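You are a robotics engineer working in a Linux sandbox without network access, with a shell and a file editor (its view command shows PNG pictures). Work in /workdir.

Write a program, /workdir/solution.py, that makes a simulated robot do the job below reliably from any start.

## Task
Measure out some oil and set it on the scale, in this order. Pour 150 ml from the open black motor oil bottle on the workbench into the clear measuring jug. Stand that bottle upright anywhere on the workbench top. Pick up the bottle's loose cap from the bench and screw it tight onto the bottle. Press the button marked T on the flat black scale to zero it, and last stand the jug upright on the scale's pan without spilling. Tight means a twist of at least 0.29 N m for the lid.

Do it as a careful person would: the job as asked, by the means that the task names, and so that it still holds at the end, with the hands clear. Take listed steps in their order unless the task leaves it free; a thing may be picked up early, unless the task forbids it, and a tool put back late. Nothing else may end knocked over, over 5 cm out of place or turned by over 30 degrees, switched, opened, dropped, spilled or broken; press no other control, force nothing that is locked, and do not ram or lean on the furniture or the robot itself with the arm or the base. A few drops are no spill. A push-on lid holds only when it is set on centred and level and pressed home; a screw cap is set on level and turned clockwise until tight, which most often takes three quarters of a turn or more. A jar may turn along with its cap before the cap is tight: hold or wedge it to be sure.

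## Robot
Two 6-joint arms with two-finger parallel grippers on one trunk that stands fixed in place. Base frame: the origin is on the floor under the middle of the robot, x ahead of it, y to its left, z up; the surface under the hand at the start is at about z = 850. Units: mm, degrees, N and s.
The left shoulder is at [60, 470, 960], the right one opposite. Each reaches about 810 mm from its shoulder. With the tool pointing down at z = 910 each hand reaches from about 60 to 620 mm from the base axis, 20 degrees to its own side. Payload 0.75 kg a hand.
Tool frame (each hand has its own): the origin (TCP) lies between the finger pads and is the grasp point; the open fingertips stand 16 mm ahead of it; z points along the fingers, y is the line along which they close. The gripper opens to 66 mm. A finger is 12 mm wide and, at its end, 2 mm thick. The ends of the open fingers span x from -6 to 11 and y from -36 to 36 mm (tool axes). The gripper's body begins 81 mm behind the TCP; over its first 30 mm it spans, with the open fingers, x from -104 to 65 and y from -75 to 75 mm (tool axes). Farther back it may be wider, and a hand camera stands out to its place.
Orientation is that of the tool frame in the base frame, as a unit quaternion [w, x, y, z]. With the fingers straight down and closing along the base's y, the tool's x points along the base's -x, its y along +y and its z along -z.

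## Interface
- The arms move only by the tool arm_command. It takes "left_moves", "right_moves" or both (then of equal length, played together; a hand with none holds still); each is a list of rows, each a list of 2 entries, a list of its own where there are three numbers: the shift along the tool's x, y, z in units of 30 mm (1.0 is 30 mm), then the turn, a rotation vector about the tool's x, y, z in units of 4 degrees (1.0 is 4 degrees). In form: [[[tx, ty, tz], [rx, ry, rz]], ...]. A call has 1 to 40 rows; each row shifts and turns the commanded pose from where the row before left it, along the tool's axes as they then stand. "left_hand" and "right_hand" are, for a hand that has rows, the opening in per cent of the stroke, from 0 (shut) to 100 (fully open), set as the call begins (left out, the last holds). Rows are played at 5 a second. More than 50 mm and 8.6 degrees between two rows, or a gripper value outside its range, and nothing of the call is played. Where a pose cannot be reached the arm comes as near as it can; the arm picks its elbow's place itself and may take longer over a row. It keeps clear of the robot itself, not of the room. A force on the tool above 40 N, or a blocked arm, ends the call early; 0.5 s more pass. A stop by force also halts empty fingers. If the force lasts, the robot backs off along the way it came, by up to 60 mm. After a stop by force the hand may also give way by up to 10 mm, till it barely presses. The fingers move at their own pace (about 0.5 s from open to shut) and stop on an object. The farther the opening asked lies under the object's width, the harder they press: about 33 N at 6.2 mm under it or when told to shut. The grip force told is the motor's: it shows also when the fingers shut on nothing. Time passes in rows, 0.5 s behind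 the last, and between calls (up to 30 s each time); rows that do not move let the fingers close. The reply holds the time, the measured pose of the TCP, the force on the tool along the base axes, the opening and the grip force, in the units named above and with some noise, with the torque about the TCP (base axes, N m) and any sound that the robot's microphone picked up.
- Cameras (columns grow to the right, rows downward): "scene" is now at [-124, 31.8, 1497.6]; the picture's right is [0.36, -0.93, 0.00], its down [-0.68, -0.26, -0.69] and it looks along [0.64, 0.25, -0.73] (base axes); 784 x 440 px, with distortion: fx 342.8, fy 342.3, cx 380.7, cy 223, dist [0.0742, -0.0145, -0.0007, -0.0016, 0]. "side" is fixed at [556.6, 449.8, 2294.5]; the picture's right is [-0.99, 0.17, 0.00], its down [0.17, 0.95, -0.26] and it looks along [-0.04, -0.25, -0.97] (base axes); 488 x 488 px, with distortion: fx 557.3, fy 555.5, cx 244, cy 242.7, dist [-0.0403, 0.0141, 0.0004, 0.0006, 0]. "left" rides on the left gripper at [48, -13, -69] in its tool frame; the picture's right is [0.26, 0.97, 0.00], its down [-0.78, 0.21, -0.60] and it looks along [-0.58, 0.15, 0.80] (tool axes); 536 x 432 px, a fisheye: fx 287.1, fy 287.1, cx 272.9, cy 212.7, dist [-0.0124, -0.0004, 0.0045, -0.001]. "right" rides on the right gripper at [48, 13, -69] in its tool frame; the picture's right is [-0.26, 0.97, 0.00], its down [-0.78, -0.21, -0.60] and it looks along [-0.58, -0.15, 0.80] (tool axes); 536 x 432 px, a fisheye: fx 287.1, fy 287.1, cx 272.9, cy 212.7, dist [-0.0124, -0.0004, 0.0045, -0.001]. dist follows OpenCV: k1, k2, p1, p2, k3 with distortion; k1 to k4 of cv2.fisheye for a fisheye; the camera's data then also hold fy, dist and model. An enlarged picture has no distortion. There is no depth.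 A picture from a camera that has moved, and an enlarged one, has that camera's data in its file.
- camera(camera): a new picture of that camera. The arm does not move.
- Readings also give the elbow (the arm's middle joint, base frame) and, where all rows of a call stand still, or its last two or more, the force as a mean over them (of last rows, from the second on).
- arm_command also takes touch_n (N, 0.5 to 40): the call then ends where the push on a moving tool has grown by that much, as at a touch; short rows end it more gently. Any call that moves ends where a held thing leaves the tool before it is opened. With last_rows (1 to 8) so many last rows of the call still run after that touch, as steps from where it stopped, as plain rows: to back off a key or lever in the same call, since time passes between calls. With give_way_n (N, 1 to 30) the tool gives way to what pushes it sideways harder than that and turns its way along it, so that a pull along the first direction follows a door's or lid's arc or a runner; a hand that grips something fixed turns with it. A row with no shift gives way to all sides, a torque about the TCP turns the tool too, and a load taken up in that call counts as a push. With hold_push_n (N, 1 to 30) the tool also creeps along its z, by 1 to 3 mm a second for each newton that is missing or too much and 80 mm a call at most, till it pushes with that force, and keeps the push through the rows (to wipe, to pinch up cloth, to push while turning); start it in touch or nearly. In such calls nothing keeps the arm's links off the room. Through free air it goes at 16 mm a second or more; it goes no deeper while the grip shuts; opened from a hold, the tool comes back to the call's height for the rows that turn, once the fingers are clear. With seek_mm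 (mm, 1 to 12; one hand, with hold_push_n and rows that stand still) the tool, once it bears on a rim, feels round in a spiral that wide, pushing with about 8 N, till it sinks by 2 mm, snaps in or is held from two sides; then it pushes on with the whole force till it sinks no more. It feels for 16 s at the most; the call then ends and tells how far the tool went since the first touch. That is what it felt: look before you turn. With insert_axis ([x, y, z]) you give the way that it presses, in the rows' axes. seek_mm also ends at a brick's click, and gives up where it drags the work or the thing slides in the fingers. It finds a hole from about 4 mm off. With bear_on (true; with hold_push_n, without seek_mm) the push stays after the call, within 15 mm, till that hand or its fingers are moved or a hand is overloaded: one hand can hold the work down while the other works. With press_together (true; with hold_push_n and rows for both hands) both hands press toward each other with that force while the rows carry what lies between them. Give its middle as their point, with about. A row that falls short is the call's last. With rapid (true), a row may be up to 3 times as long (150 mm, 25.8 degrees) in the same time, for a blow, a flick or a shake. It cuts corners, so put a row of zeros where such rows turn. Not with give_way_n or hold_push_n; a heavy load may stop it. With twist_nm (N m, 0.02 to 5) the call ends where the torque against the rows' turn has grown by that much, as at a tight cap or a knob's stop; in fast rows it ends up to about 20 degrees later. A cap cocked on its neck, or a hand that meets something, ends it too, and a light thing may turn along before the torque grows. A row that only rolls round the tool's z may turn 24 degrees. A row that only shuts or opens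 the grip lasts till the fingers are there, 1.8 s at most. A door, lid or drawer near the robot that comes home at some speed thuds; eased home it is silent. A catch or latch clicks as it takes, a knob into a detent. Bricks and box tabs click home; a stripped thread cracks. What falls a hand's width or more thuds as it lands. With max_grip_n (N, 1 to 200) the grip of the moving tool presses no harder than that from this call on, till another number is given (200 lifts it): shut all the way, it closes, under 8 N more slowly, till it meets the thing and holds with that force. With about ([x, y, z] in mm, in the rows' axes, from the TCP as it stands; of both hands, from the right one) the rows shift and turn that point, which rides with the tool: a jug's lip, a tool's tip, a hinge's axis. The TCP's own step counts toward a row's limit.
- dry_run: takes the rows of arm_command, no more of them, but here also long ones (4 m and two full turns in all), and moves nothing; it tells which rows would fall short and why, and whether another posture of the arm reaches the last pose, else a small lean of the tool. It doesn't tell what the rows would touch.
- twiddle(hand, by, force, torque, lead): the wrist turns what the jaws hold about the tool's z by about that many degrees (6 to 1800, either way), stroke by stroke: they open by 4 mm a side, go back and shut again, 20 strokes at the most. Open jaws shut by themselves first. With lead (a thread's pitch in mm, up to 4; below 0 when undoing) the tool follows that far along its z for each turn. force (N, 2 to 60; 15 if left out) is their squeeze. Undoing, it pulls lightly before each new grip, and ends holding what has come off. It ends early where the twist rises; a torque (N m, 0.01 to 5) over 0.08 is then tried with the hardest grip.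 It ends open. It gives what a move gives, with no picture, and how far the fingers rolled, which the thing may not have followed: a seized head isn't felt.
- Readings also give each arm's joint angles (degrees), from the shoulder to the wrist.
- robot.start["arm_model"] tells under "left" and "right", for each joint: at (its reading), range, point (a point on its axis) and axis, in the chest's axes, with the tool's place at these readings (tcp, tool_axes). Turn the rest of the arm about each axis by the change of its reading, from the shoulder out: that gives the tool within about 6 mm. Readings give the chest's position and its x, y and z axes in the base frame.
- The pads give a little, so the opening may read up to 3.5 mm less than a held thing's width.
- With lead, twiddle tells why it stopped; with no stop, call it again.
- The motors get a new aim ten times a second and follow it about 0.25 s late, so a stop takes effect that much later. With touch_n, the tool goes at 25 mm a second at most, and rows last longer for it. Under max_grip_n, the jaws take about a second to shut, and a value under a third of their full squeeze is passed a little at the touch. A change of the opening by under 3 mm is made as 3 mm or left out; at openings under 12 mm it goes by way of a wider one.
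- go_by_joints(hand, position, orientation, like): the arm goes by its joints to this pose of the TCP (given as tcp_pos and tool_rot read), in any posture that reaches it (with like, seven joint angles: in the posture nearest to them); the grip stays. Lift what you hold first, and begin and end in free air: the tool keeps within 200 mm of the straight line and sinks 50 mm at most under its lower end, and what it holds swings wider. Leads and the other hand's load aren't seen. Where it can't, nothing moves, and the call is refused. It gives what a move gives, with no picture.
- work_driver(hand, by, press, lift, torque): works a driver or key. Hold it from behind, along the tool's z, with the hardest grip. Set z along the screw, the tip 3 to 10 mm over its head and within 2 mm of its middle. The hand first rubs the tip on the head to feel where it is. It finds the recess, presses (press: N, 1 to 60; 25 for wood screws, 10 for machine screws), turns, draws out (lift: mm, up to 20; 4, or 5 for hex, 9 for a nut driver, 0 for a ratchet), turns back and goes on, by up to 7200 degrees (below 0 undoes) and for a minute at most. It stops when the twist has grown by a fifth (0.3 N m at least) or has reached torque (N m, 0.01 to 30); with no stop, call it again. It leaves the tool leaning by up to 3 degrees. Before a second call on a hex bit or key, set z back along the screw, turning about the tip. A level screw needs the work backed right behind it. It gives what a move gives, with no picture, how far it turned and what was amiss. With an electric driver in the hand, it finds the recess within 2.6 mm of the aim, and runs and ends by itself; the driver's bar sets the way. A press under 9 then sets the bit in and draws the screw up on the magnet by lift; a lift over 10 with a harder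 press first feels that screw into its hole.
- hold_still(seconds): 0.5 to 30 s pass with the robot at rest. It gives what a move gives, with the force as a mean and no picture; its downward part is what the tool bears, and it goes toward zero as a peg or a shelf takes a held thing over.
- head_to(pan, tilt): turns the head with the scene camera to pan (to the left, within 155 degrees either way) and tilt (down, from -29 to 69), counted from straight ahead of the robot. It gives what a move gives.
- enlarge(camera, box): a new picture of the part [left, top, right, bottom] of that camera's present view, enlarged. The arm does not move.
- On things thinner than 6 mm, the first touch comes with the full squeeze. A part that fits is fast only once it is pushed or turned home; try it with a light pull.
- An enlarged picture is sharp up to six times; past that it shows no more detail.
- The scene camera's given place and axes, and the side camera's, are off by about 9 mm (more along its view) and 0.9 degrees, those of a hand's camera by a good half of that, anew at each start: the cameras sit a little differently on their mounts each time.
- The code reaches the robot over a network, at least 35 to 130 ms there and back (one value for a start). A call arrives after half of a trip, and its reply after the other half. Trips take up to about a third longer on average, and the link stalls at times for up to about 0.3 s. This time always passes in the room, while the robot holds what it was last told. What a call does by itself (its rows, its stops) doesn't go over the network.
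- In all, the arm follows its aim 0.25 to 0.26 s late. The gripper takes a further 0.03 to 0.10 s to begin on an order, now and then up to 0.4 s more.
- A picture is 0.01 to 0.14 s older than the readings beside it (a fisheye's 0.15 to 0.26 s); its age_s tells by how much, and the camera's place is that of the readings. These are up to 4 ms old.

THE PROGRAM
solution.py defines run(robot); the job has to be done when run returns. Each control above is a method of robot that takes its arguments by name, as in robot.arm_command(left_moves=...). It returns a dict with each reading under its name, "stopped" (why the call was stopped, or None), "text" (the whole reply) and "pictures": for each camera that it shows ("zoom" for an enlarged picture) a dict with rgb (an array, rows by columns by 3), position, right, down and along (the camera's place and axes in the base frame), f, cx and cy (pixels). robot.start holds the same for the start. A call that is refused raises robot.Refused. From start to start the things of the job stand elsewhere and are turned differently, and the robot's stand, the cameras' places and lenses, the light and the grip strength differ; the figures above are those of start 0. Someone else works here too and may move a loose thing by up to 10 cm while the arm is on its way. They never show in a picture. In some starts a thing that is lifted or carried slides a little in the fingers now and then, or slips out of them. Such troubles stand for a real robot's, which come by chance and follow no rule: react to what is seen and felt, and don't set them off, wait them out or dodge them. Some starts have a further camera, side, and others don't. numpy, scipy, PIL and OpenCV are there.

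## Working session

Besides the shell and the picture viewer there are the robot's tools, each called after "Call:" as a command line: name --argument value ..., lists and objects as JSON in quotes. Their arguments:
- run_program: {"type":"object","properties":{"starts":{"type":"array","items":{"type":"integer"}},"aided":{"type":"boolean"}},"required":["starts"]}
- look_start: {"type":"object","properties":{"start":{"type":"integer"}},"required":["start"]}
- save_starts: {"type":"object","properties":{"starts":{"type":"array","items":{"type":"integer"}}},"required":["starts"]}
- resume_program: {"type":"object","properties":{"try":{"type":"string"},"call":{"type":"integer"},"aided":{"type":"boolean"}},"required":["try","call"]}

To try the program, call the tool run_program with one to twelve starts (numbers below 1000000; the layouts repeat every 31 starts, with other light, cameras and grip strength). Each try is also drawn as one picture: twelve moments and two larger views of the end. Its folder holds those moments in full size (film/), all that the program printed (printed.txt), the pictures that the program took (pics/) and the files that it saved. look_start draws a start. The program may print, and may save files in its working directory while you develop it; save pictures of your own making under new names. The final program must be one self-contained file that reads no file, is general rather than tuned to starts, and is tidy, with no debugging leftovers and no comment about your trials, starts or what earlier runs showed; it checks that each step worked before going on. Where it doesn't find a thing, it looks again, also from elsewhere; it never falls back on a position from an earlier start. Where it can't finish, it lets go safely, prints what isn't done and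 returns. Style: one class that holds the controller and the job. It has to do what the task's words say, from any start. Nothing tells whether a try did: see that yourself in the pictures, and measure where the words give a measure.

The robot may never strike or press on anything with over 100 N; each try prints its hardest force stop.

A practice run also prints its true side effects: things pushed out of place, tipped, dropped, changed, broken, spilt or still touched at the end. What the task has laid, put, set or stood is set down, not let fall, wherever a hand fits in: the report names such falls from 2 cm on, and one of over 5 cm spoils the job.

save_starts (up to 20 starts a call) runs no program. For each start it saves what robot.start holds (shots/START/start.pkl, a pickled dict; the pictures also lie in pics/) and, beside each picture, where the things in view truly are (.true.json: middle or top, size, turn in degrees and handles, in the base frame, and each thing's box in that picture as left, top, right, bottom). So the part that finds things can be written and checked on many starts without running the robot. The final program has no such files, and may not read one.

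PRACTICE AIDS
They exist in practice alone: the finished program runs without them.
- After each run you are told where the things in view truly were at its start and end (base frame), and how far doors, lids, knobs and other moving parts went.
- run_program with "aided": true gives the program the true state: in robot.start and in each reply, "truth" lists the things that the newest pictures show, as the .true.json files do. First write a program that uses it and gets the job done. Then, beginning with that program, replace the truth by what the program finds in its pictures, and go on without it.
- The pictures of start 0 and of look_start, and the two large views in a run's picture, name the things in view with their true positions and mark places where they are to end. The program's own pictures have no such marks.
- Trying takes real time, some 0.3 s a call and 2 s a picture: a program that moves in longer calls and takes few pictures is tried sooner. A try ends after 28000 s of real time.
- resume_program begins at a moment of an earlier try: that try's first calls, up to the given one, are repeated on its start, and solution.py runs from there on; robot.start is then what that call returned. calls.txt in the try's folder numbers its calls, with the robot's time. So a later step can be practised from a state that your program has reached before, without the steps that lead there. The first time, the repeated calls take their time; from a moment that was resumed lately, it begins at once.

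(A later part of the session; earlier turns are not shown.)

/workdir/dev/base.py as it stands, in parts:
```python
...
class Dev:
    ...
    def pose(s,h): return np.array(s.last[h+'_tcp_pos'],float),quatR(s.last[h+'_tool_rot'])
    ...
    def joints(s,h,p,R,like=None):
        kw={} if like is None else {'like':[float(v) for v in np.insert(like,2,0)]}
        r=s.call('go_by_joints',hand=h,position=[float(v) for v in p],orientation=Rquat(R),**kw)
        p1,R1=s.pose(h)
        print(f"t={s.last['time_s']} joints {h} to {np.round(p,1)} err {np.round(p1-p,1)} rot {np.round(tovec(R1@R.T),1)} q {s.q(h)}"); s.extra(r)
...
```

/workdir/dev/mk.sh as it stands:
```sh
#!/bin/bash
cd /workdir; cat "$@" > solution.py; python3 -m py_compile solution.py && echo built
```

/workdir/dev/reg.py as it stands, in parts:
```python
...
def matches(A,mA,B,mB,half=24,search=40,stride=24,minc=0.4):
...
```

```bash
mkdir -p /workdir/src; cd /workdir; cat > src/10_head.py <<'E'
"""Pour 150 ml of oil into the jug, cap the bottle, zero the scale and stand the jug on it.

Units are mm, degrees, N and s, in the robot's base frame. The program first calibrates the head
camera, the hand cameras and the arms' joints against each other on the bench's paint. After that
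it finds each thing by fitting its outline in enlarged pictures, and looks again before it grips.
"""
import cv2
import numpy as np
from scipy.ndimage import map_coordinates
from scipy.optimize import least_squares
from scipy.spatial.transform import Rotation

HANDS = ("left", "right")
JOINTS = [0, 1, 3, 4, 5, 6]
UP = np.array([0.0, 0.0, 1.0])
STILL = [[0.0, 0.0, 0.0], [0.0, 0.0, 0.0]]
BENCH_Z = 850.0
E
cat > src/20_geom.py <<'E'


# ---------------------------------------------------------------- geometry

def unit(v):
    v = np.asarray(v, float)
    return v / (np.linalg.norm(v, axis=-1, keepdims=True) + 1e-12)


def wrap(angle):
    return (angle + 180.0) % 360.0 - 180.0


def bearing(v):
    return float(np.degrees(np.arctan2(v[1], v[0])))


def level(heading):
    """The level unit vector with this heading."""
    a = np.radians(heading)
    return np.stack([np.cos(a), np.sin(a), np.zeros_like(a)], -1)


def at_height(point, z):
    return np.array([point[0], point[1], z], float)


def turn(vector):
    """The rotation matrix of a rotation vector in degrees."""
    return cv2.Rodrigues(np.radians(np.asarray(vector, float)))[0]


def turn_vector(matrix):
    return np.degrees(Rotation.from_matrix(matrix).as_rotvec())


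def tool_axes(heading, lean=0.0, roll=0.0):
    """Tool axes: fingers down, leaned toward the heading (90 is level), then rolled."""
    return turn([0, 0, heading]) @ turn([0, 180 - lean, 0]) @ turn([0, 0, roll])


def blend(a, b, share):
    """The pose that lies this share of the way from pose a to pose b."""
    return a[0] + (b[0] - a[0]) * share, a[1] @ turn(turn_vector(a[1].T @ b[1]) * share)


def gap(a, b):
    """Distance and angle between two poses."""
    return np.linalg.norm(b[0] - a[0]), np.linalg.norm(turn_vector(a[1].T @ b[1]))


# ---------------------------------------------------------------- cameras

def camera_of(picture):
    u, _, v = np.linalg.svd(np.array([picture[k] for k in ("right", "down", "along")], float).T)
    return {"p": np.array(picture["position"], float), "R": u @ v, "rgb": picture["rgb"],
            "f": np.array([picture["f"], picture.get("fy", picture["f"])], float),
            "c": np.array([picture["cx"], picture["cy"]], float),
            "fisheye": picture.get("model") == "fisheye", "dist": picture.get("dist")}


def shifted(cam, change):
    """The camera after a shift and a turn along the base axes."""
    return dict(cam, p=cam["p"] + change[:3], R=turn(change[3:6]) @ cam["R"])


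def to_pixels(cam, d):
    k = cam["dist"]
    if cam["fisheye"]:
        r = np.hypot(d[..., 0], d[..., 1]) + 1e-12
        t = np.arctan2(r, d[..., 2])
        m = d[..., :2] * (t * np.polyval([k[3], k[2], k[1], k[0], 1], t * t) / r)[..., None]
    else:
        m = d[..., :2] / np.maximum(d[..., 2:], 1e-3)
        if k is not None:
            x, y = m[..., 0], m[..., 1]
            r2 = np.minimum(x * x + y * y, 3.5)
            g = np.polyval([k[4], k[1], k[0], 1], r2)
            m = np.stack([x * g + 2 * k[2] * x * y + k[3] * (r2 + 2 * x * x),
                          y * g + k[2] * (r2 + 2 * y * y) + 2 * k[3] * x * y], -1)
    return m * cam["f"] + cam["c"]


def project(cam, points):
    return to_pixels(cam, (np.asarray(points, float) - cam["p"]) @ cam["R"])


def rays(cam, pixels):
    """The lines of sight of pixels, as unit vectors in the base frame."""
    pixels = np.asarray(pixels, float)
    m = (pixels - cam["c"]) / cam["f"]
    if cam["fisheye"]:
        k = cam["dist"]
        r = t = np.linalg.norm(m, axis=-1, keepdims=True) + 1e-12
        for _ in range(6):
            t = r / np.polyval([k[3], k[2], k[1], k[0], 1], t * t)
        d = np.concatenate([m * np.sin(t) / r, np.cos(t)], -1)
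    else:
        d = np.concatenate([m, np.ones_like(m[..., :1])], -1)
        for _ in range(0 if cam["dist"] is None else 12):
            d[..., :2] += 0.85 * (pixels - to_pixels(cam, d)) / cam["f"]
    return unit(d) @ cam["R"].T


def meet_level(origin, directions, z):
    return origin + directions * ((z - origin[2]) / directions[..., 2])[..., None]


def on_level(cam, pixels, z):
    return meet_level(cam["p"], rays(cam, pixels), z)


def in_view(cam, pixels, margin=2):
    rows, columns = cam["rgb"].shape[:2]
    u, v = pixels[..., 0], pixels[..., 1]
    return (u > margin) & (u < columns - 1 - margin) & (v > margin) & (v < rows - 1 - margin)


def blur(image, sigma):
    return cv2.GaussianBlur(np.asarray(image, np.float32), (0, 0), sigma)


def disc(size):
    return cv2.getStructuringElement(cv2.MORPH_ELLIPSE, (size, size))


def level_grid(x_range, y_range, z, step=1.0):
    """Points of a level plane, laid out as seen from above with x up and y to the left."""
    xs = np.arange(x_range[1], x_range[0], -step)
    ys = np.arange(y_range[1], y_range[0], -step)
    return np.stack([*np.meshgrid(xs, ys, indexing="ij"), np.full((len(xs), len(ys)), z)], -1)


def grid_points(grid, cells):
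    """The points of a level grid at (column, row) cells."""
    cells = np.asarray(cells, float)
    return (grid[0, 0] + cells[..., :1] * (grid[0, 1] - grid[0, 0])
            + cells[..., 1:] * (grid[1, 0] - grid[0, 0]))


def drape(cams, grid):
    """What the cameras show at a grid of points, and where any of them shows something."""
    image = np.zeros(grid.shape, np.float32)
    seen = np.zeros(grid.shape[:2], bool)
    for cam in cams:
        uv = project(cam, grid).astype(np.float32)
        inside = in_view(cam, uv) & ((grid - cam["p"]) @ cam["R"][:, 2] > 0)
        part = cv2.remap(cam["rgb"].astype(np.float32), uv[..., 0], uv[..., 1], cv2.INTER_LINEAR)
        both = inside & seen
        if both.sum() > 500:
            part *= image[both].mean(0) / part[both].mean(0)
        image[inside & ~seen] = part[inside & ~seen]
        seen |= inside
    return image, seen


# ---------------------------------------------------------------- arm kinematics

def arm_of(start, hand):
    """Link lengths, joint senses and ranges of one arm, from the robot's own model."""
    model = start["arm_model"][hand]
    points = np.array(model["point"], float) + start["chest position"]
    shoulder, elbow, wrist = points[1], points[3], points[5]
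    sense = float(np.sign(model["axis"][0][2]))
    upper = elbow - shoulder
    ahead = level(sense * model["at"][0])
    return {"shoulder": shoulder, "upper": np.linalg.norm(upper),
            "fore": np.linalg.norm(wrist - elbow),
            "tool": np.linalg.norm(np.array(model["tcp"]) + start["chest position"] - wrist),
            "crank": np.degrees(np.arctan2(upper @ ahead, upper[2])) - model["at"][1],
            "sense": np.array([sense, 1, 1, sense, 1, sense]),
            "range": np.array(model["range"], float)[JOINTS]}


def arm_chain(arm, joints):
    """Elbow, wrist, TCP and tool axes at these joint angles."""
    q = joints * arm["sense"]
    base = turn([0, 0, q[0]])
    elbow = arm["shoulder"] + (base @ turn([0, q[1] + arm["crank"], 0]))[:, 2] * arm["upper"]
    fore = base @ turn([0, q[1] + q[2] - 90, 0])
    wrist = elbow + fore[:, 0] * arm["fore"]
    axes = fore @ turn([q[3], 0, 0]) @ turn([0, q[4], 0]) @ turn([q[5], 0, 0]) @ turn([0, 90, 0])
    return elbow, wrist, wrist + axes[:, 2] * arm["tool"], axes


def arm_joints(arm, pose, like=None):
    """The joint angles for a pose, with the wrist posture nearest to like; None if too far."""
    reach = pose[0] - pose[1][:, 2] * arm["tool"] - arm["shoulder"]
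    span, a, b = np.linalg.norm(reach), arm["upper"], arm["fore"]
    if not 60 < span < a + b - 1:
        return None
    rise = np.degrees(np.arctan2(reach[2], np.hypot(reach[0], reach[1])))
    upper = rise + np.degrees(np.arccos((a * a + span * span - b * b) / (2 * a * span)))
    fore = rise - np.degrees(np.arccos((b * b + span * span - a * a) / (2 * b * span)))
    shoulder = 90 - upper - arm["crank"]
    m = (turn([0, 0, bearing(reach)]) @ turn([0, -fore, 0])).T @ pose[1] @ turn([0, -90, 0])
    twist, bend, roll = np.degrees([np.arctan2(m[1, 0], -m[2, 0]),
                                    np.arccos(np.clip(m[0, 0], -1, 1)),
                                    np.arctan2(m[0, 1], m[0, 2])])
    first = [bearing(reach), shoulder, 90 - fore - shoulder]
    options = [np.array(first + wrist) * arm["sense"]
               for wrist in ([twist, bend, roll], [wrap(twist + 180), -bend, wrap(roll + 180)])]
    return min(options, key=lambda q: abs(q[3] - (0 if like is None else like[3])))


def joint_room(arm, joints):
    """How many degrees the joint that is nearest to its end still has."""
    if joints is None:
        return -90.0
    return float(min((joints - arm["range"][:, 0]).min(), (arm["range"][:, 1] - joints).min()))


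def joint_errors(arm, joints, errors):
    """True minus read joint angles: an offset each, and a sag under the links' weight."""
    elbow, wrist, tcp, _ = arm_chain(arm, joints)
    ahead = level(joints[0] * arm["sense"][0])
    hand, fore = (wrist + tcp) / 2, (elbow + wrist) / 2
    lever = [(hand + fore - 2 * arm["shoulder"]) @ ahead, (hand + fore - 2 * elbow) @ ahead,
             (hand - wrist) @ ahead]
    result = errors[:6].copy()
    result[[1, 2, 4]] += errors[6:9] * lever / 100
    return result


def corrected(arm, joints, errors, pose):
    """Where a pose that rides on the tool truly is, given where it is read."""
    _, _, read_p, read_axes = arm_chain(arm, joints)
    _, _, true_p, true_axes = arm_chain(arm, joints + joint_errors(arm, joints, errors))
    change = true_axes @ read_axes.T
    return true_p + change @ (pose[0] - read_p), change @ pose[1]


def hand_camera(arm, joints, errors, cam):
    """A hand camera with the errors of the joints and of its mount taken out."""
    axes = arm_chain(arm, joints)[3]
    mounted = cam["p"] + axes @ errors[9:12], turn(axes @ errors[12:15]) @ cam["R"]
    p, rotation = corrected(arm, joints, errors, mounted)
    return dict(cam, p=p, R=rotation)


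# ---------------------------------------------------------------- matching the bench's paint

def blueness(image):
    return np.log(image[..., 2] + 8.0) - np.log(image[..., 0] + 8.0)


def paint_pattern(image, seen):
    """The chips and scratches of the blue paint, evened out, and where the paint is."""
    blue = blueness(blur(image, 1.0))
    typical = np.percentile(blue[seen], 85) if seen.any() else 1.0
    paint = ((blue > max(0.3 * typical, 0.08)) & seen).astype(np.uint8)
    paint = cv2.morphologyEx(paint, cv2.MORPH_OPEN, disc(5))
    paint = cv2.morphologyEx(paint, cv2.MORPH_CLOSE, disc(21)) & seen.astype(np.uint8)
    paint = cv2.erode(paint, disc(7)).astype(np.float32)
    red = np.log(image[..., 0] + 8.0) * paint
    detail = paint * (blur(red, 1.5) / (blur(paint, 1.5) + 1e-3)
                      - blur(red, 6) / (blur(paint, 6) + 1e-3))
    spread = np.sqrt(blur(detail ** 2, 15) / (blur(paint, 15) + 1e-3)) + 0.004
    return np.clip(detail / spread, -2, 3.5), paint


def peak_offset(before, at, after):
    return 0.5 * (before - after) / (before - 2 * at + after - 1e-9)


def match_patches(chart, pattern, paint, search, half=24):
    """Rows of (column, row) in the pattern and (column, row) of the same patch in the chart."""
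    found = []
    padded = cv2.copyMakeBorder(chart, search, search, search, search, cv2.BORDER_CONSTANT)
    size = 2 * half + 1
    energy = np.sqrt(np.maximum(cv2.boxFilter(padded ** 2, -1, (size, size)), 0.5)) * size
    for r in range(half, chart.shape[0] - half, half):
        for c in range(half, chart.shape[1] - half, half):
            window = np.s_[r - half:r + half + 1, c - half:c + half + 1]
            if paint[window].mean() < 0.7:
                continue
            area = padded[r - half:r + half + 1 + 2 * search, c - half:c + half + 1 + 2 * search]
            score = cv2.matchTemplate(area, pattern[window], cv2.TM_CCORR)
            score /= np.linalg.norm(pattern[window]) + 1e-6
            score /= energy[r:r + 2 * search + 1, c:c + 2 * search + 1]
            i, j = np.unravel_index(score.argmax(), score.shape)
            if score[i, j] > 0.35 and 0 < min(i, j) and max(i, j) < 2 * search:
                found.append([c, r, c + j - search + peak_offset(*score[i, j - 1:j + 2]),
                              r + i - search + peak_offset(*score[i - 1:i + 2, j])])
    return np.array(found).reshape(-1, 4)


def bench_misfit(cam, sights, targets):
    return (meet_level(cam["p"], sights @ cam["R"].T, BENCH_Z) - targets)[:, :2].ravel()


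def register(cam, grid, chart):
    """Match a hand picture to the chart: sights in the camera's axes and their bench points."""
    change = np.zeros(6)
    for search, slack in ((60, 12.0), (12, 2.0), (5, 0.7)):
        moved = shifted(cam, change)
        pairs = match_patches(chart, *paint_pattern(*drape([moved], grid)), search)
        if len(pairs) < 10:
            return None
        moves = pairs[:, 2:] - pairs[:, :2]
        apart = np.linalg.norm(pairs[:, None, :2] - pairs[None, :, :2], axis=-1)
        agree = np.linalg.norm(moves[:, None] - moves[None], axis=-1) < 3 + 0.1 * apart
        pairs = pairs[agree[(agree & (apart < 150)).sum(1).argmax()]]
        sights = unit(grid_points(grid, pairs[:, :2]) - moved["p"]) @ moved["R"]
        targets = grid_points(grid, pairs[:, 2:])
        for scale in (slack, slack / 3):
            fit = least_squares(lambda x: np.r_[bench_misfit(shifted(cam, x), sights, targets),
                                                x / [25, 25, 25, 8, 8, 8]],
                                change, loss="cauchy", f_scale=max(scale, 0.7), max_nfev=25)
            change = fit.x
    good = np.linalg.norm(fit.fun[:-6].reshape(-1, 2), axis=1) < 1.5
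    if good.sum() < 15 or good.mean() < 0.6:
        return None
    keep = np.flatnonzero(good)
    keep = keep[np.linspace(0, len(keep) - 1, min(len(keep), 60)).astype(int)]
    return sights[keep], targets[keep]


def match_weights(cam, sights, targets):
    """Weights of one picture's matches, which share a little play in the arm's pose."""
    play = np.diag([0.6, 0.6, 0.6, 0.1, 0.1, 0.1])
    base = bench_misfit(cam, sights, targets)
    shared = np.array([bench_misfit(shifted(cam, x), sights, targets) - base for x in play]).T
    values, vectors = np.linalg.eigh(shared @ shared.T + 0.5 ** 2 * np.eye(len(base)))
    return (vectors / np.sqrt(values)).T
E
cat > dev/t_kin.py <<'E'
import pickle
exec(open('src/10_head.py').read()+open('src/20_geom.py').read())
np.set_printoptions(suppress=True,precision=2)
log=pickle.load(open('runs/006_start2/log.pkl','rb'))
for h in HANDS:
    arm=arm_of(log[0][1],h); print(arm); E=[]
    for tag,r,p,t in log:
        q=np.array(r[h+'_joint angles'])[JOINTS]; e,w,P,R=arm_chain(arm,q)
        w_,x,y,z=r[h+'_tool_rot']; Rr=Rotation.from_quat([x,y,z,w_]).as_matrix()
        q2=arm_joints(arm,(P,R),q)
        E.append(np.r_[P-r[h+'_tcp_pos'],turn_vector(R@Rr.T),np.abs(wrap(q2-q)).max()])
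    E=np.array(E); print(E.mean(0),E.std(0),np.abs(E).max(0))
print(tool_axes(0),tool_axes(0,90))
E
python3 dev/t_kin.py
```

```text
{'shoulder': array([ 60.1, 470. , 960. ]), 'upper': np.float64(305.89993461914963), 'fore': np.float64(299.92369029471473), 'tool': np.float64(199.70625929098972), 'crank': np.float64(11.226666115019004), 'sense': array([-1.,  1.,  1., -1.,  1., -1.]), 'range': array([[-175.,  175.],
       [-104.,   70.],
       [   2.,  178.],
       [-175.,  175.],
       [-105.,  126.],
       [-175.,  175.]])}
[ 0.   -0.14  0.19 -0.01 -0.01 -0.05  0.  ] [0.17 0.25 0.24 0.05 0.07 0.04 0.  ] [0.57 0.58 0.57 0.17 0.17 0.14 0.  ]
{'shoulder': array([  60.1, -470. ,  960. ]), 'upper': np.float64(305.8098755763129), 'fore': np.float64(300.0372476876829), 'tool': np.float64(199.70500744848619), 'crank': np.float64(11.224686494634334), 'sense': array([1., 1., 1., 1., 1., 1.]), 'range': array([[-175.,  175.],
       [-104.,   70.],
       [   2.,  178.],
       [-175.,  175.],
       [-105.,  126.],
       [-175.,  175.]])}
[ 0.06  0.04 -0.06 -0.01  0.03  0.05  0.  ] [0.17 0.24 0.3  0.06 0.08 0.06 0.  ] [0.49 0.6  0.81 0.19 0.25 0.19 0.  ]
[[-1.  0.  0.]
 [ 0.  1.  0.]
 [-0.  0. -1.]] [[ 0.  0.  1.]
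 [ 0.  1.  0.]
 [-1.  0.  0.]]
```

```bash
cd /workdir; cat > src/50_control.py <<'E'


class OilJob:
    """The robot's controller and the job."""

    def __init__(self, robot):
        self.robot = robot
        self.state = dict(robot.start)
        self.arms = {hand: arm_of(robot.start, hand) for hand in HANDS}
        self.errors = {hand: np.zeros(15) for hand in HANDS}
        self.head_error = np.zeros(6)
        self.matched = []
        self.overview = self.tiles = self.grid = self.chart = None

    # ------------------------------------------------------------ readings and moves

    def call(self, name, **arguments):
        reply = getattr(self.robot, name)(**arguments)
        self.state.update(reply)
        return reply

    def joints(self, hand):
        return np.array(self.state[hand + "_joint angles"], float)[JOINTS]

    def read_pose(self, hand):
        w, x, y, z = self.state[hand + "_tool_rot"]
        return (np.array(self.state[hand + "_tcp_pos"], float),
                Rotation.from_quat([x, y, z, w]).as_matrix())

    def pose(self, hand):
        """Where the tool truly is."""
        return corrected(self.arms[hand], self.joints(hand), self.errors[hand],
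                         self.read_pose(hand))

    def aim(self, hand, pose, like):
        """The read pose and joint angles at which the tool truly has this pose."""
        arm = self.arms[hand]
        joints = arm_joints(arm, pose, like)
        if joints is None:
            raise RuntimeError(f"a pose is out of the {hand} arm's reach")
        joints = joints - joint_errors(arm, joints, self.errors[hand])
        return arm_chain(arm, joints)[2:], joints

    def rows_through(self, hand, poses, speed, spin):
        """Rows that take the tool through true poses, at mm and degrees a second."""
        rows, like = [], self.joints(hand)
        here, read = self.pose(hand), self.read_pose(hand)
        for pose in poses:
            distance, angle = gap(here, pose)
            count = int(max(1, np.ceil(5 * distance / speed), np.ceil(5 * angle / spin)))
            for i in range(1, count + 1):
                goal, like = self.aim(hand, blend(here, pose, i / count), like)
                rows.append([(read[1].T @ (goal[0] - read[0]) / 30).tolist(),
                             (turn_vector(read[1].T @ goal[1]) / 4).tolist()])
                read = goal
            here = pose
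        return rows

    def play(self, hand, rows, **options):
        """Play rows; returns why they were stopped, or None."""
        for first in range(0, len(rows), 40):
            reply = self.call("arm_command", **{hand + "_moves": rows[first:first + 40]}, **options)
            if reply["stopped"]:
                return reply["stopped"]
        return None

    def move(self, hand, *poses, speed=120.0, spin=30.0, **options):
        return self.play(hand, self.rows_through(hand, poses, speed, spin), **options)

    def settle(self, hand, pose, within=1.0, tries=5):
        """Take up what the joints' friction has left of a move."""
        for _ in range(tries):
            distance, angle = gap(self.pose(hand), pose)
            if distance < within and angle < 0.5 * within:
                return
            if self.move(hand, pose, speed=60.0):
                return

    def go(self, hand, *poses, within=2.5, **pace):
        """Move through free air and come to rest at the last pose."""
        stopped = self.move(hand, *poses, **pace)
        if stopped:
            raise RuntimeError(f"the {hand} arm was stopped on its way: {stopped}")
        self.settle(hand, poses[-1], within)

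    def swing(self, hand, pose):
        """Go to a pose by the joints, high over the bench, into the unflipped wrist posture."""
        (position, axes), joints = self.aim(hand, pose, None)
        x, y, z, w = Rotation.from_matrix(axes).as_quat().tolist()
        reply = self.call("go_by_joints", hand=hand, position=position.tolist(),
                          orientation=[w, x, y, z], like=np.insert(joints, 2, 0.0).tolist())
        if reply["stopped"]:
            raise RuntimeError(f"the {hand} arm was stopped on its way: {reply['stopped']}")

    def grip(self, hand, opening, rows=4, **options):
        """Set the opening in mm; returns the opening that the fingers got to."""
        self.play(hand, [STILL] * rows, **{hand + "_hand": min(100.0, opening / 0.66)}, **options)
        return self.state[hand + "_opening"]

    def polar_pose(self, hand, outward, radius, z, heading=0.0, lean=0.0, roll=0.0):
        """A pose given from the shoulder; angles count toward the arm's own side."""
        shoulder = self.arms[hand]["shoulder"]
        side = np.sign(shoulder[1])
        return (at_height(shoulder + level(side * outward) * radius, z),
                tool_axes(side * (outward + heading), lean, side * roll))

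    def park(self, hand):
        self.swing(hand, self.polar_pose(hand, 35, 260, BENCH_Z + 350))

    # ------------------------------------------------------------ pictures

    def look(self):
        """A new overview from the head camera."""
        self.overview = camera_of(self.call("camera", camera="scene")["pictures"]["scene"])
        return shifted(self.overview, self.head_error)

    def enlarge_raw(self, pixel, half):
        rows, columns = self.overview["rgb"].shape[:2]
        wide = half * columns / rows
        u, v = np.clip(pixel[0], wide, columns - wide), np.clip(pixel[1], half, rows - half)
        box = [int(round(x)) for x in (u - wide, v - half, u + wide, v + half)]
        return camera_of(self.call("enlarge", camera="scene", box=box)["pictures"]["zoom"])

    def enlarge(self, points, margin=10):
        """An enlarged picture from the head camera that holds these points."""
        uv = project(shifted(self.overview, self.head_error), np.reshape(points, (-1, 3)))
        low, high = uv.min(0), uv.max(0)
        rows, columns = self.overview["rgb"].shape[:2]
        half = max((high - low) * [rows / columns, 1]) / 2 + margin
        half = np.clip(half, rows / 12, rows / 2)
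        return shifted(self.enlarge_raw((low + high) / 2, half), self.head_error)

    def hand_picture(self, hand):
        self.call("hold_still", seconds=0.5)
        return camera_of(self.call("camera", camera=hand)["pictures"][hand])

    def hand_view(self, hand, raw):
        return hand_camera(self.arms[hand], self.joints(hand), self.errors[hand], raw)

    # ------------------------------------------------------------ calibration

    def chart_bench(self):
        """Photograph the blue strip of the bench and keep the pattern of its paint."""
        coarse = level_grid((150, 800), (-700, 800), BENCH_Z, 5.0)
        image, seen = drape([self.look()], coarse)
        blue = blueness(blur(image, 1.0))
        paint = (blue > 0.4 * np.percentile(blue[seen], 90)) & seen
        paint = cv2.morphologyEx(paint.astype(np.uint8), cv2.MORPH_OPEN, disc(13))
        if paint.sum() < 2000:
            raise RuntimeError("the workbench is not in view")
        middle = np.median(coarse[paint > 0][:, 0])
        self.tiles = [self.enlarge_raw(project(self.overview, [middle, y, BENCH_Z]), 66)
                      for y in (330, 100, -130, -360, -590, 560)]
        self.grid = level_grid((middle - 220, middle + 220), (-720, 720), BENCH_Z)
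        self.draw_chart()

    def draw_chart(self):
        tiles = [shifted(tile, self.head_error) for tile in self.tiles]
        self.chart = paint_pattern(*drape(tiles, self.grid))[0]
        self.chart_error = self.head_error.copy()

    def match_picture(self, hand, raw):
        """Match a hand picture to the bench's chart and keep the matches for the calibration."""
        cam = self.hand_view(hand, raw)
        near = np.abs(self.grid[0, :, 1] - cam["p"][1]) < 520
        found = register(cam, self.grid[:, near], np.ascontiguousarray(self.chart[:, near]))
        if found is None:
            return False
        sights, targets = found
        head = shifted(self.overview, self.chart_error)
        self.matched.append({"hand": hand, "joints": self.joints(hand), "cam": raw,
                             "sights": sights, "head": unit(targets - head["p"]) @ head["R"],
                             "weights": match_weights(cam, sights, targets)})
        return True

    def match_misfit(self, match, head_error, errors):
        head = shifted(self.overview, head_error)
        cam = hand_camera(self.arms[match["hand"]], match["joints"], errors, match["cam"])
        targets = meet_level(head["p"], match["head"] @ head["R"].T, BENCH_Z)
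        return match["weights"] @ bench_misfit(cam, match["sights"], targets)

    def solve_calibration(self):
        """Fit the head camera's, the joints' and the mounts' errors to all matches."""
        arm_spread = [0.8, 0.8, 0.8, 2.5, 2.0, 2.5, 0.05, 0.05, 0.15, 5, 5, 5, 0.5, 0.5, 0.5]
        spread = np.r_[9, 9, 9, 0.7, 0.7, 0.7, arm_spread, arm_spread]
        place = {"left": np.s_[6:21], "right": np.s_[21:36]}

        def parts(x):
            return [self.match_misfit(m, x[:6], x[place[m["hand"]]]) for m in self.matched]

        x = np.r_[self.head_error, self.errors["left"], self.errors["right"]]
        while self.matched:
            x = least_squares(lambda x: np.concatenate(parts(x) + [x / spread]), x,
                              x_scale=spread, max_nfev=12).x
            badness = [np.sqrt(np.mean(part ** 2)) for part in parts(x)]
            if max(badness) < 1.6:
                break
            del self.matched[int(np.argmax(badness))]
        self.head_error = x[:6]
        self.errors = {hand: x[place[hand]] for hand in HANDS}

    def calibrate(self):
        """Let both hand cameras see the bench from several postures, high above the things."""
        self.call("head_to", pan=6.0, tilt=47.0)
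        for hand in HANDS:
            self.park(hand)
        self.chart_bench()
        postures = [(-35, 350, 0, 0, 0), (-35, 370, 0, 0, 85), (-30, 400, 0, 0, -85),
                    (-50, 470, -10, 25, 0), (-25, 330, -55, 35, 0), (-35, 520, 0, 80, 150),
                    (-5, 400, 0, 10, 140), (-45, 430, 35, 35, -120), (-15, 450, -35, 70, -140)]
        for hand in HANDS:
            for outward, radius, heading, lean, roll in postures:
                z = BENCH_Z + 290 + 0.7 * lean
                self.swing(hand, self.polar_pose(hand, outward, radius, z, heading, lean, roll))
                self.match_picture(hand, self.hand_picture(hand))
            self.park(hand)
        self.solve_calibration()
        for hand in HANDS:
            if sum(match["hand"] == hand for match in self.matched) < 4:
                raise RuntimeError(f"the {hand} hand camera could not be matched to the bench")
        self.draw_chart()
E
cat > dev/harness.py <<'E'


import sys, pickle, time, traceback
np.set_printoptions(suppress=True, precision=1, linewidth=200)
class Dev(OilJob):
    def __init__(s, robot, saved=None):
        s.log=[]; s.truth={}; s.n=0; s.tag=''
        if saved is None: OilJob.__init__(s, robot)
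        else:
            s.__dict__.update(saved); s.robot=robot; s.state.update(robot.start); s.log=[]; s.n=0
        s.see(robot.start)
    def see(s,r):
        for t in r.get('truth',[]) or []: s.truth[t['name']]=t
    def call(s, name, **kw):
        r=OilJob.call(s,name,**kw); s.n+=1; s.see(r)
        if r.get('pictures'): s.log.append((s.n,s.tag,{k:v for k,v in s.state.items() if k not in('pictures','truth','arm_model')},r['pictures'],dict(s.truth),s.head_error.copy(),dict(s.errors)))
        known=('time_s','left_','right_','chest','head pan','taken')
        ex=[l for l in r['text'].split('\n') if not l.startswith(known) and 'joints allow' not in l and 'of its own' not in l]
        hs=[h for h in HANDS if h+'_moves' in kw or kw.get('hand')==h]
        for h in hs:
            p,R=s.pose(h); o={k:v for k,v in kw.items() if k not in('left_moves','right_moves','position','orientation','like','hand')}
            print(f"#{s.n} t={s.state['time_s']} {name} {h[0]} n={len(kw.get(h+'_moves',[]))} {o or ''} p={p} q={s.joints(h)} F={s.state[h+'_contact_force']} M={s.state[h+'_moment']} o={s.state[h+'_opening']} g={s.state[h+'_grasp_force']}")
        if ex or r.get('stopped'): print(f'#{s.n}   TEXT',ex,r.get('stopped'))
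        return r
    def snapshot(s,name):
        pickle.dump({k:v for k,v in s.__dict__.items() if k not in('robot','log')},open(name+'.pkl','wb')); print('SNAP',name,'at call',s.n)
    def true(s,name,key='centre'): return np.array(s.truth[name][key],float)
    def tell(s,*names):
        s.look()
        for n in names: print('TRUTH',{k:v for k,v in s.truth[n].items() if k not in('size',)})
def harness(robot, body, saved=None):
    out=sys.stdout; sys.stdout=open('out.txt','w')
    d=Dev(robot, saved and pickle.load(open(saved,'rb')))
    try: body(d)
    except Exception: traceback.print_exc(file=sys.stdout); print('EXCEPTION',file=out)
    finally:
        pickle.dump(d.log,open('log.pkl','wb')); sys.stdout.flush(); sys.stdout=out
E
cat > dev/e4.py <<'E'
def body(d):
    import os
    print(os.getcwd(), os.path.exists('/workdir/dev/e4.py'))
    t0=time.process_time()
    d.calibrate()
    np.set_printoptions(precision=2)
    print('cpu',time.process_time()-t0,'head',d.head_error,'\n',d.errors)
    print([(m['hand'][0],len(m['sights']),round(float(np.sqrt(np.mean(d.match_misfit(m,d.head_error,d.errors[m['hand']])**2))),2)) for m in d.matched])
    d.snapshot('cal')
    d.look()
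    B=d.true('motor oil bottle'); J=d.true('measuring jug'); C=d.true('lid'); T=d.true('parts scale tare button')
    d.tag='bottle'; d.enlarge([B+[x,y,z] for x in(-60,60) for y in(-60,60) for z in(-112,112)],2)
    d.tag='mouth'; d.enlarge([B+[0,0,90]],2)
    d.tag='jug'; d.enlarge([J+[x,y,z] for x in(-70,70) for y in(-70,70) for z in(-72,72)],2)
    d.tag='cap'; d.enlarge([C],2)
    d.tag='button'; d.enlarge([T+[80,50,0]],45)
def run(robot): harness(robot, body)
E
dev/mk.sh src/*.py dev/harness.py dev/e4.py
```

```text
built
```

Call:
run_program --starts '[1,19,4]' --aided true

```text
start 1: the program ran to its end; ended at 107 s after 72 calls; force stops 0; side effects: none; picture: runs/008_start1/film.png
truly, at the start (base frame, mm): motor oil bottle middle [354.0, 557.0, 961.0], turned 116.0 degrees; measuring jug middle [341.0, 149.0, 922.0], turned -15.0 degrees; workbench top top [730.0, -170.0, 850.0], turned -90.0 degrees; parts scale tare button middle [264.0, -95.0, 869.0], slid to -0.0 (shut 0.0, open 2.0); parts scale pan top [368.0, -40.0, 868.0], turned -90.0 degrees; lid middle [300.0, 320.0, 861.0], turned -90.0 degrees; spare purple pack release button middle [553.0, -652.0, 892.0], slid to -0.0 (shut 0.0, open 3.0); battery terminal clamp middle [582.0, -408.0, 859.0], turned -98.0 degrees; terminal clamp bolt middle [581.0, -388.0, 861.0], turned to -0.0 degrees (shut 0.0, open 720.0); red box flap middle [577.0, -390.0, 851.0], turned -90.0 degrees; round cream release button middle [624.0, -386.0, 900.0], slid to -0.0 (shut 0.0, open 4.0); plastic tag middle [531.0, -269.0, 851.0], turned -90.0 degrees; spare purple pack middle [600.0, -645.0, 875.0], turned -82.0 degrees
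truly, at the end (base frame, mm): motor oil bottle middle [354.0, 557.0, 961.0], turned 116.0 degrees; measuring jug middle [341.0, 149.0, 922.0], turned -15.0 degrees; workbench top top [730.0, -170.0, 850.0], turned -90.0 degrees; parts scale tare button middle [264.0, -95.0, 869.0], slid to -0.0 (shut 0.0, open 2.0); parts scale pan top [368.0, -40.0, 868.0], turned -90.0 degrees; vice jaw middle [220.0, 710.0, 920.0], slid to 0.0 (shut 0.0, open 80.0); vice screw bar middle [145.0, 710.0, 896.0], turned to 0.0 degrees (shut 0.0, open 200.0); spare purple pack release button middle [553.0, -652.0, 892.0], slid to -0.0 (shut 0.0, open 3.0); spare cover bolt middle [530.0, 590.0, 863.0], turned -90.0 degrees; lid middle [300.0, 320.0, 861.0], turned -90.0 degrees
truly, parts that move: parts scale tare button slides from 0 (shut) to 2 (open) mm: -0 at the start, -0 to -0 on the way, -0 at the end; spare purple pack release button slides from 0 (shut) to 3 (open) mm: -0 at the start, -0 to -0 on the way, -0 at the end; terminal clamp bolt turns from 0 (shut) to 720 (open) degrees: -0 at the start, -0 to -0 on the way, -0 at the end; round cream release button slides from 0 (shut) to 4 (open) mm: -0 at the start, -0 to -0 on the way, -0 at the end; vice jaw slides from 0 (shut) to 80 (open) mm: 0 at the start, 0 to 0 on the way, 0 at the end; vice screw bar turns from 0 (shut) to 200 (open) degrees: 0 at the start, 0 to 0 on the way, 0 at the end; purple battery pack release button slides from 0 (shut) to 3 (open) mm: -0 at the start, -0 to -0 on the way, -0 at the end; black card end turns from 0 (shut) to 150 (open) degrees: 0 at the start, 0 to 0 on the way, 0 at the end

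start 19: the program ran to its end; ended at 106 s after 72 calls; force stops 0; side effects: none; picture: runs/008_start19/film.png
truly, at the start (base frame, mm): motor oil bottle middle [445.0, 293.0, 961.0], turned -165.0 degrees; measuring jug middle [440.0, -67.0, 922.0], turned 177.0 degrees; parts scale tare button middle [414.0, -345.0, 869.0], slid to -0.0 (shut 0.0, open 2.0); parts scale pan top [518.0, -290.0, 868.0], turned -90.0 degrees; vice jaw middle [370.0, 460.0, 920.0], slid to 0.0 (shut 0.0, open 80.0); vice screw bar middle [295.0, 460.0, 896.0], turned to 0.0 degrees (shut 0.0, open 200.0); parts scale middle [500.0, -290.0, 859.0], turned -90.0 degrees
truly, at the end (base frame, mm): motor oil bottle middle [445.0, 293.0, 961.0], turned -165.0 degrees; measuring jug middle [440.0, -67.0, 922.0], turned 177.0 degrees; parts scale tare button middle [414.0, -345.0, 869.0], slid to -0.0 (shut 0.0, open 2.0); parts scale pan top [518.0, -290.0, 868.0], turned -90.0 degrees; vice jaw middle [370.0, 460.0, 920.0], slid to 0.0 (shut 0.0, open 80.0); vice screw bar middle [295.0, 460.0, 896.0], turned to 0.0 degrees (shut 0.0, open 200.0)
truly, parts that move: parts scale tare button slides from 0 (shut) to 2 (open) mm: -0 at the start, -0 to -0 on the way, -0 at the end; vice jaw slides from 0 (shut) to 80 (open) mm: 0 at the start, 0 to 0 on the way, 0 at the end; vice screw bar turns from 0 (shut) to 200 (open) degrees: 0 at the start, 0 to 0 on the way, 0 at the end; black card end turns from 0 (shut) to 150 (open) degrees: 0 at the start, 0 to 0 on the way, 0 at the end; purple battery pack release button slides from 0 (shut) to 3 (open) mm: -0 at the start, -0 to -0 on the way, -0 at the end; terminal clamp bolt turns from 0 (shut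) to 720 (open) degrees: -0 at the start, -0 to -0 on the way, -0 at the end; round cream release button slides from 0 (shut) to 4 (open) mm: -0 at the start, -0 to -0 on the way, -0 at the end

start 4: the program ran to its end; ended at 110 s after 72 calls; force stops 0; side effects: none; picture: runs/008_start4/film.png
truly, at the start (base frame, mm): motor oil bottle middle [389.0, 433.0, 961.0], turned 93.0 degrees; measuring jug middle [463.0, 177.0, 922.0], turned -76.0 degrees; parts scale tare button middle [314.0, -145.0, 869.0], slid to -0.0 (shut 0.0, open 2.0); parts scale pan top [418.0, -90.0, 868.0], turned -90.0 degrees; lid middle [350.0, 270.0, 861.0], turned -90.0 degrees; plastic tag middle [581.0, -319.0, 851.0], turned -90.0 degrees; terminal clamp bolt middle [631.0, -438.0, 861.0], turned to -0.0 degrees (shut 0.0, open 720.0); battery terminal clamp middle [632.0, -458.0, 859.0], turned -98.0 degrees; red box flap middle [627.0, -440.0, 851.0], turned -90.0 degrees
truly, at the end (base frame, mm): motor oil bottle middle [389.0, 433.0, 961.0], turned 93.0 degrees; measuring jug middle [463.0, 177.0, 922.0], turned -76.0 degrees; workbench top top [780.0, -220.0, 850.0], turned -90.0 degrees; parts scale tare button middle [314.0, -145.0, 869.0], slid to -0.0 (shut 0.0, open 2.0); parts scale pan top [418.0, -90.0, 868.0], turned -90.0 degrees; vice jaw middle [270.0, 660.0, 920.0], slid to 0.0 (shut 0.0, open 80.0); vice screw bar middle [195.0, 660.0, 896.0], turned to 0.0 degrees (shut 0.0, open 200.0); spare purple pack release button middle [603.0, -702.0, 892.0], slid to -0.0 (shut 0.0, open 3.0)
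truly, parts that move: parts scale tare button slides from 0 (shut) to 2 (open) mm: -0 at the start, -0 to -0 on the way, -0 at the end; terminal clamp bolt turns from 0 (shut) to 720 (open) degrees: -0 at the start, -0 to -0 on the way, -0 at the end; vice jaw slides from 0 (shut) to 80 (open) mm: 0 at the start, 0 to 0 on the way, 0 at the end; vice screw bar turns from 0 (shut) to 200 (open) degrees: 0 at the start, 0 to 0 on the way, 0 at the end; black card end turns from 0 (shut) to 150 (open) degrees: 0 at the start, 0 to 0 on the way, 0 at the end; purple battery pack release button slides from 0 (shut) to 3 (open) mm: -0 at the start, -0 to -0 on the way, -0 at the end; black card end turns from 0 (shut) to 150 (open) degrees: 0 at the start, 0 to 0 on the way, 0 at the end; black card end turns from 0 (shut) to 150 (open) degrees: 0 at the start, 0 to 0 on the way, 0 at the end
```

```bash
cd /workdir; cut -c1-210 runs/008_start1/out.txt; tail -n 9 runs/008_start{19,4}/out.txt | cut -c1-400
```

```text
/workdir/runs/008_start1 True
#2 t=3.4 go_by_joints l n=0  p=[ 275.7  620.7 1196.5] q=[-35.  -11.9  76.2   0.1 116.7  -0.3] F=[8.3, 2.5, 11.6] M=[-0.13, 0.35, 0.02] o=66.0 g=0.0
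#3 t=4.8 go_by_joints r n=0  p=[ 273.2 -617.7 1196.1] q=[-34.8 -13.   77.3   0.  116.2   0.2] F=[-6.7, 6.1, -11.8] M=[-0.21, -0.22, -0.08] o=66.0 g=0.0
#11 t=8.7 go_by_joints l n=0  p=[ 345.6  271.3 1135. ] q=[ 34.9   0.4  75.   -0.1 105.8   0.2] F=[-11.4, 9.6, -9.9] M=[0.11, 0.38, -0.02] o=66.0 g=0.1
#14 t=13.1 go_by_joints l n=0  p=[ 362.8  258.4 1135.2] q=[ 35.    4.6  69.8  -0.1 106.5 -84.7] F=[-13.6, 9.8, -12.9] M=[-0.25, -0.3, 0.03] o=66.0 g=0.1
#17 t=18.5 go_by_joints l n=0  p=[ 405.9  269.6 1134.6] q=[ 30.   11.2  60.9   0.1 108.6  84.5] F=[-17.2, 8.8, -13.9] M=[-0.08, -0.39, 0.06] o=66.0 g=0.1
#20 t=23.2 go_by_joints l n=0  p=[ 367.8  106.9 1139.2] q=[ 47.6  10.2  64.5   5.   83.4 -11.7] F=[13.4, -13.8, 10.8] M=[0.36, 0.18, 0.01] o=66.0 g=0.1
#23 t=26.9 go_by_joints l n=0  p=[ 365.8  329.2 1155.9] q=[  5.9 -12.   91.4  33.   90.8 -70.4] F=[13.4, -3.4, 7.9] M=[0.06, -0.31, 0.25] o=66.0 g=0.1
#26 t=31.3 go_by_joints l n=0  p=[ 487.2  172.9 1193.1] q=[  34.9   -6.3  103.1   -3.2    3.7 -146.8] F=[1.2, 0.3, 7.4] M=[0.17, 0.31, 0.03] o=66.0 g=0.0
#29 t=35.7 go_by_joints l n=0  p=[ 457.9  433.6 1141.5] q=[   5.2    3.7   70.2    0.    96.7 -140.2] F=[-16.7, 0.2, -12.4] M=[-0.14, -0.34, -0.05] o=66.0 g=0.0
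#32 t=43.2 go_by_joints l n=0  p=[ 367.2  161.8 1149.7] q=[ 55.7   0.1  78.9 -24.2  78.4 165.2] F=[8.2, -11.9, 6.4] M=[0.15, 0.27, 0.05] o=66.0 g=0.1
#35 t=48.7 go_by_joints l n=0  p=[ 500.7  352.4 1174.3] q=[-4.7 -6.5 99.9 66.5 56.9 62. ] F=[15.7, 1.4, 5.6] M=[0.09, 0.17, -0.39] o=66.0 g=0.0
#38 t=52.7 go_by_joints l n=0  p=[ 277.9  621.1 1190. ] q=[-35.  -11.6  77.2   0.4 116.2   0. ] F=[0.1, -1.4, -9.7] M=[0.1, -0.36, 0.0] o=66.0 g=0.0
#39 t=54.8 go_by_joints r n=0  p=[ 346.1 -271.7 1135.9] q=[ 34.7   0.2  75.2   0.  105.4  -0.1] F=[-6.8, -6.8, -5.2] M=[-0.21, 0.23, 0.03] o=66.0 g=0.2
#42 t=59.4 go_by_joints r n=0  p=[ 362.7 -258.1 1134.9] q=[ 34.9   4.6  69.8   0.  106.4 -84.5] F=[-11.7, -8.2, -11.4] M=[0.13, -0.33, -0.08] o=66.0 g=0.0
#45 t=64.8 go_by_joints r n=0  p=[ 404.5 -269.5 1134.7] q=[ 30.2  11.   61.2   0.  108.6  84.5] F=[-12.9, -5.7, -9.0] M=[-0.22, 0.18, -0.01] o=66.0 g=0.1
#48 t=69.5 go_by_joints r n=0  p=[ 367.5 -106.8 1139.5] q=[ 47.7  10.3  64.4   4.9  83.5 -11.6] F=[12.3, 11.7, 8.5] M=[-0.23, 0.2, 0.01] o=66.0 g=0.0
#51 t=72.9 go_by_joints r n=0  p=[ 364.5 -329.7 1156.3] q=[  5.9 -12.2  91.5  32.7  91.  -70. ] F=[11.8, 2.3, 5.3] M=[-0.06, -0.29, -0.23] o=66.0 g=0.1
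#54 t=77.1 go_by_joints r n=0  p=[ 487.  -173.1 1193.4] q=[  34.8   -6.4  103.1    0.4    3.8 -150.2] F=[1.1, 0.7, 5.6] M=[-0.2, 0.3, 0.0] o=66.0 g=0.0
#57 t=81.7 go_by_joints r n=0  p=[ 458.  -434.  1141.9] q=[   5.3    3.8   70.    -0.4   96.8 -139.8] F=[-13.2, -0.2, -10.5] M=[-0.08, -0.29, -0.03] o=66.0 g=0.1
#60 t=89.0 go_by_joints r n=0  p=[ 367.2 -162.3 1150. ] q=[ 55.9   0.   79.1 -24.8  78.4 165.5] F=[6.5, 7.2, 3.7] M=[0.02, 0.15, 0.03] o=66.0 g=0.2
#63 t=94.5 go_by_joints r n=0  p=[ 499.8 -352.5 1174.2] q=[ -4.7  -6.7 100.   66.3  57.   62. ] F=[11.7, -0.6, 3.9] M=[-0.08, 0.13, 0.26] o=66.0 g=0.0
#66 t=98.5 go_by_joints r n=0  p=[ 278.7 -620.5 1190.7] q=[-34.8 -11.4  76.9   0.4 116.4   0.4] F=[2.0, 0.9, -7.9] M=[-0.1, -0.27, 0.0] o=66.0 g=0.1
cpu 31.93552028 head [-7.47  3.29  7.89  0.2  -0.75 -0.11] 
 {'left': array([  0.35,   0.22,  -0.39,  -3.47,   1.5 ,  -0.24,   0.06,   0.01,  -0.15,  -2.78,  -5.83, -13.65,   0.35,  -0.03,   0.07]), 'right': array([  2.02,   0.78,  -0.94,  -3.81,  -0.59,   2.41,   0.03,
[('l', 60, 0.92), ('l', 57, 0.84), ('l', 60, 0.71), ('l', 36, 0.93), ('l', 24, 0.86), ('l', 60, 1.15), ('l', 60, 0.92), ('l', 19, 1.01), ('r', 60, 0.54), ('r', 60, 0.79), ('r', 60, 0.72), ('r', 32, 0.92), ('r',
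SNAP cal at call 66
==> runs/008_start19/out.txt <==
#54 t=76.8 go_by_joints r n=0  p=[ 486.7 -173.8 1193.8] q=[  34.8   -6.5  103.1   -1.9    4.  -147.8] F=[0.3, -1.3, 6.9] M=[-0.14, 0.4, -0.03] o=66.0 g=0.0
#57 t=81.8 go_by_joints r n=0  p=[ 457.6 -434.7 1142.6] q=[   5.1    3.7   70.     0.    96.9 -140.2] F=[-15.9, -0.7, -12.8] M=[-0.07, -0.31, -0.04] o=66.0 g=0.0
#60 t=88.7 go_by_joints r n=0  p=[ 367.3 -161.4 1149.1] q=[ 56.    0.2  79.  -24.9  78.4 165.8] F=[9.4, 12.4, 8.2] M=[-0.15, 0.28, -0.1] o=66.0 g=0.1
#63 t=93.9 go_by_joints r n=0  p=[ 500.3 -352.6 1173.2] q=[-4.8 -6.4 99.8 66.3 57.3 62. ] F=[16.2, -1.3, 3.8] M=[-0.11, 0.2, 0.31] o=66.0 g=0.1
#66 t=98.5 go_by_joints r n=0  p=[ 279.2 -621.5 1189.4] q=[-34.7 -11.2  77.    0.1 116.3   0.3] F=[2.3, 0.3, -7.4] M=[-0.12, -0.35, 0.02] o=66.0 g=0.0
cpu 31.031017788 head [ 4.28 -2.16  2.97  0.17  0.59  0.04] 
 {'left': array([-0.61, -0.36,  0.4 ,  0.07,  0.48,  1.74,  0.03,  0.04,  0.12,  2.93, -1.51,  0.36,  0.1 ,  0.29, -0.05]), 'right': array([-0.46,  0.31, -0.22,  2.88, -1.37, -1.57, -0.02,  0.  ,  0.07,  0.58, -0.08, -4.9 , -0.51, -0.11, -0.06])}
[('l', 60, 0.5), ('l', 60, 0.49), ('l', 60, 0.54), ('l', 60, 0.65), ('l', 51, 0.61), ('l', 60, 0.83), ('l', 56, 0.47), ('l', 60, 0.44), ('l', 60, 0.6), ('r', 60, 0.57), ('r', 50, 0.83), ('r', 60, 0.48), ('r', 60, 0.98), ('r', 52, 0.98), ('r', 60, 0.78), ('r', 60, 0.62), ('r', 60, 0.64), ('r', 60, 0.7)]
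SNAP cal at call 66

==> runs/008_start4/out.txt <==
#54 t=80.7 go_by_joints r n=0  p=[ 487.3 -173.  1193.1] q=[  34.9   -6.3  102.9   -4.4    4.2 -145.4] F=[0.2, 0.8, 7.7] M=[-0.29, 0.34, -0.05] o=66.0 g=0.0
#57 t=85.6 go_by_joints r n=0  p=[ 458.4 -433.8 1141.4] q=[   5.3    4.    69.9   -0.2   96.9 -140.1] F=[-15.2, -0.6, -11.3] M=[0.1, -0.38, 0.1] o=66.0 g=0.2
#60 t=93.0 go_by_joints r n=0  p=[ 367.9 -162.4 1150.3] q=[ 55.8   0.   79.  -24.5  78.3 165.3] F=[9.6, 13.3, 9.5] M=[-0.35, 0.3, -0.14] o=66.0 g=0.0
#63 t=98.7 go_by_joints r n=0  p=[ 500.2 -353.  1174.9] q=[-4.8 -6.5 99.7 66.4 57.2 61.9] F=[15.0, -1.9, 4.9] M=[-0.07, 0.25, 0.44] o=66.0 g=0.0
#66 t=103.0 go_by_joints r n=0  p=[ 278.9 -621.3 1189.7] q=[-34.9 -11.3  77.    0.4 116.3   0.3] F=[0.2, 0.5, -8.5] M=[-0.17, -0.34, -0.01] o=66.0 g=0.1
cpu 33.441047780999995 head [ 7.89  0.45 -3.67  0.36 -0.03 -0.36] 
 {'left': array([ 1.19, -0.58,  0.44, -1.71, -3.02,  1.85,  0.06, -0.  ,  0.04,  3.09,  1.45,  5.94,  0.08, -0.06, -0.08]), 'right': array([-1.97, -0.28,  0.34,  4.82, -0.68, -0.36, -0.04,  0.02,  0.09,  6.7 ,  1.71, -2.72, -0.22, -0.39,  0.01])}
[('l', 60, 0.72), ('l', 60, 0.77), ('l', 60, 0.75), ('l', 60, 0.87), ('l', 60, 0.67), ('l', 44, 1.21), ('l', 60, 0.96), ('l', 60, 0.67), ('l', 45, 1.03), ('r', 60, 0.41), ('r', 56, 0.65), ('r', 60, 0.58), ('r', 60, 0.59), ('r', 60, 0.73), ('r', 60, 0.77), ('r', 60, 0.65)]
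SNAP cal at call 66
```

```bash
cd /workdir; cat > dev/lib.py <<'E'
import pickle, glob, sys, time
exec(''.join(open(f).read() for f in sorted(glob.glob('/workdir/src/[1-4]*.py'))))
np.set_printoptions(suppress=True,precision=2,linewidth=200)
def load(run): return pickle.load(open(run+'/log.pkl','rb'))
def scene_cam(e,key=None):
    p=e[3]; return shifted(camera_of(p.get('zoom',p.get('scene'))),e[5])
def ring(c,r,z,n=72): return at_height(c,z)+level(np.arange(n)*360/n)*r
def draw(im,cam,P,col=(0,255,0),s=1,dots=True):
    uv=(project(cam,np.reshape(P,(-1,3)))+0.5)*s-0.5
    for u,v in uv:
        if abs(u)<1e4 and abs(v)<1e4: cv2.circle(im,(int(u*16),int(v*16)),14,col,-1,cv2.LINE_AA,4)
def big(cam,s=1,gamma=1.0):
    im=(255*(cam['rgb']/255.)**gamma).astype(np.uint8)
    return cv2.resize(im,None,fx=s,fy=s,interpolation=cv2.INTER_CUBIC)
def sheet(ims,cols,out='/workdir/view/a.png',scale=1):
    h=max(i.shape[0] for i in ims); w=max(i.shape[1] for i in ims); rows=(len(ims)+cols-1)//cols
    M=np.zeros((rows*h,cols*w,3),np.uint8)
    for k,i in enumerate(ims): M[(k//cols)*h:(k//cols)*h+i.shape[0],(k%cols)*w:(k%cols)*w+i.shape[1]]=i if i.ndim==3 else i[...,None]
    if scale!=1: M=cv2.resize(M,None,fx=scale,fy=scale,interpolation=cv2.INTER_AREA)
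    cv2.imwrite(out,M[...,::-1])
E
cat > dev/a6.py <<'E'
exec(open('dev/lib.py').read())
ims=[]
for run in ['runs/008_start1','runs/008_start19','runs/008_start4']:
  for e in load(run):
    t=e[4]
    if e[1] in('mouth','cap','jug'):
        c=scene_cam(e); im=big(c,1,0.6)
        B=t['motor oil bottle']['centre']; draw(im,c,ring(B,18,1073,36))
        draw(im,c,ring(t['lid']['centre'],20,872,36)); draw(im,c,ring(t['lid']['centre'],20,850,36))
        J=t['measuring jug']; a=level(J['yaw']); Jc=np.array(J['centre'])-a*10
        draw(im,c,ring(Jc,60,995,36)); draw(im,c,ring(Jc,48,850,36)); draw(im,c,J['handles'],(255,0,0)); draw(im,c,[at_height(J['centre'],995)-a*86.5,at_height(J['centre'],930)+a*86.5],(255,255,0))
        ims.append(im[:,92:692])
sheet(ims,3)
E
python3 dev/a6.py
```

```text
(no output)
```

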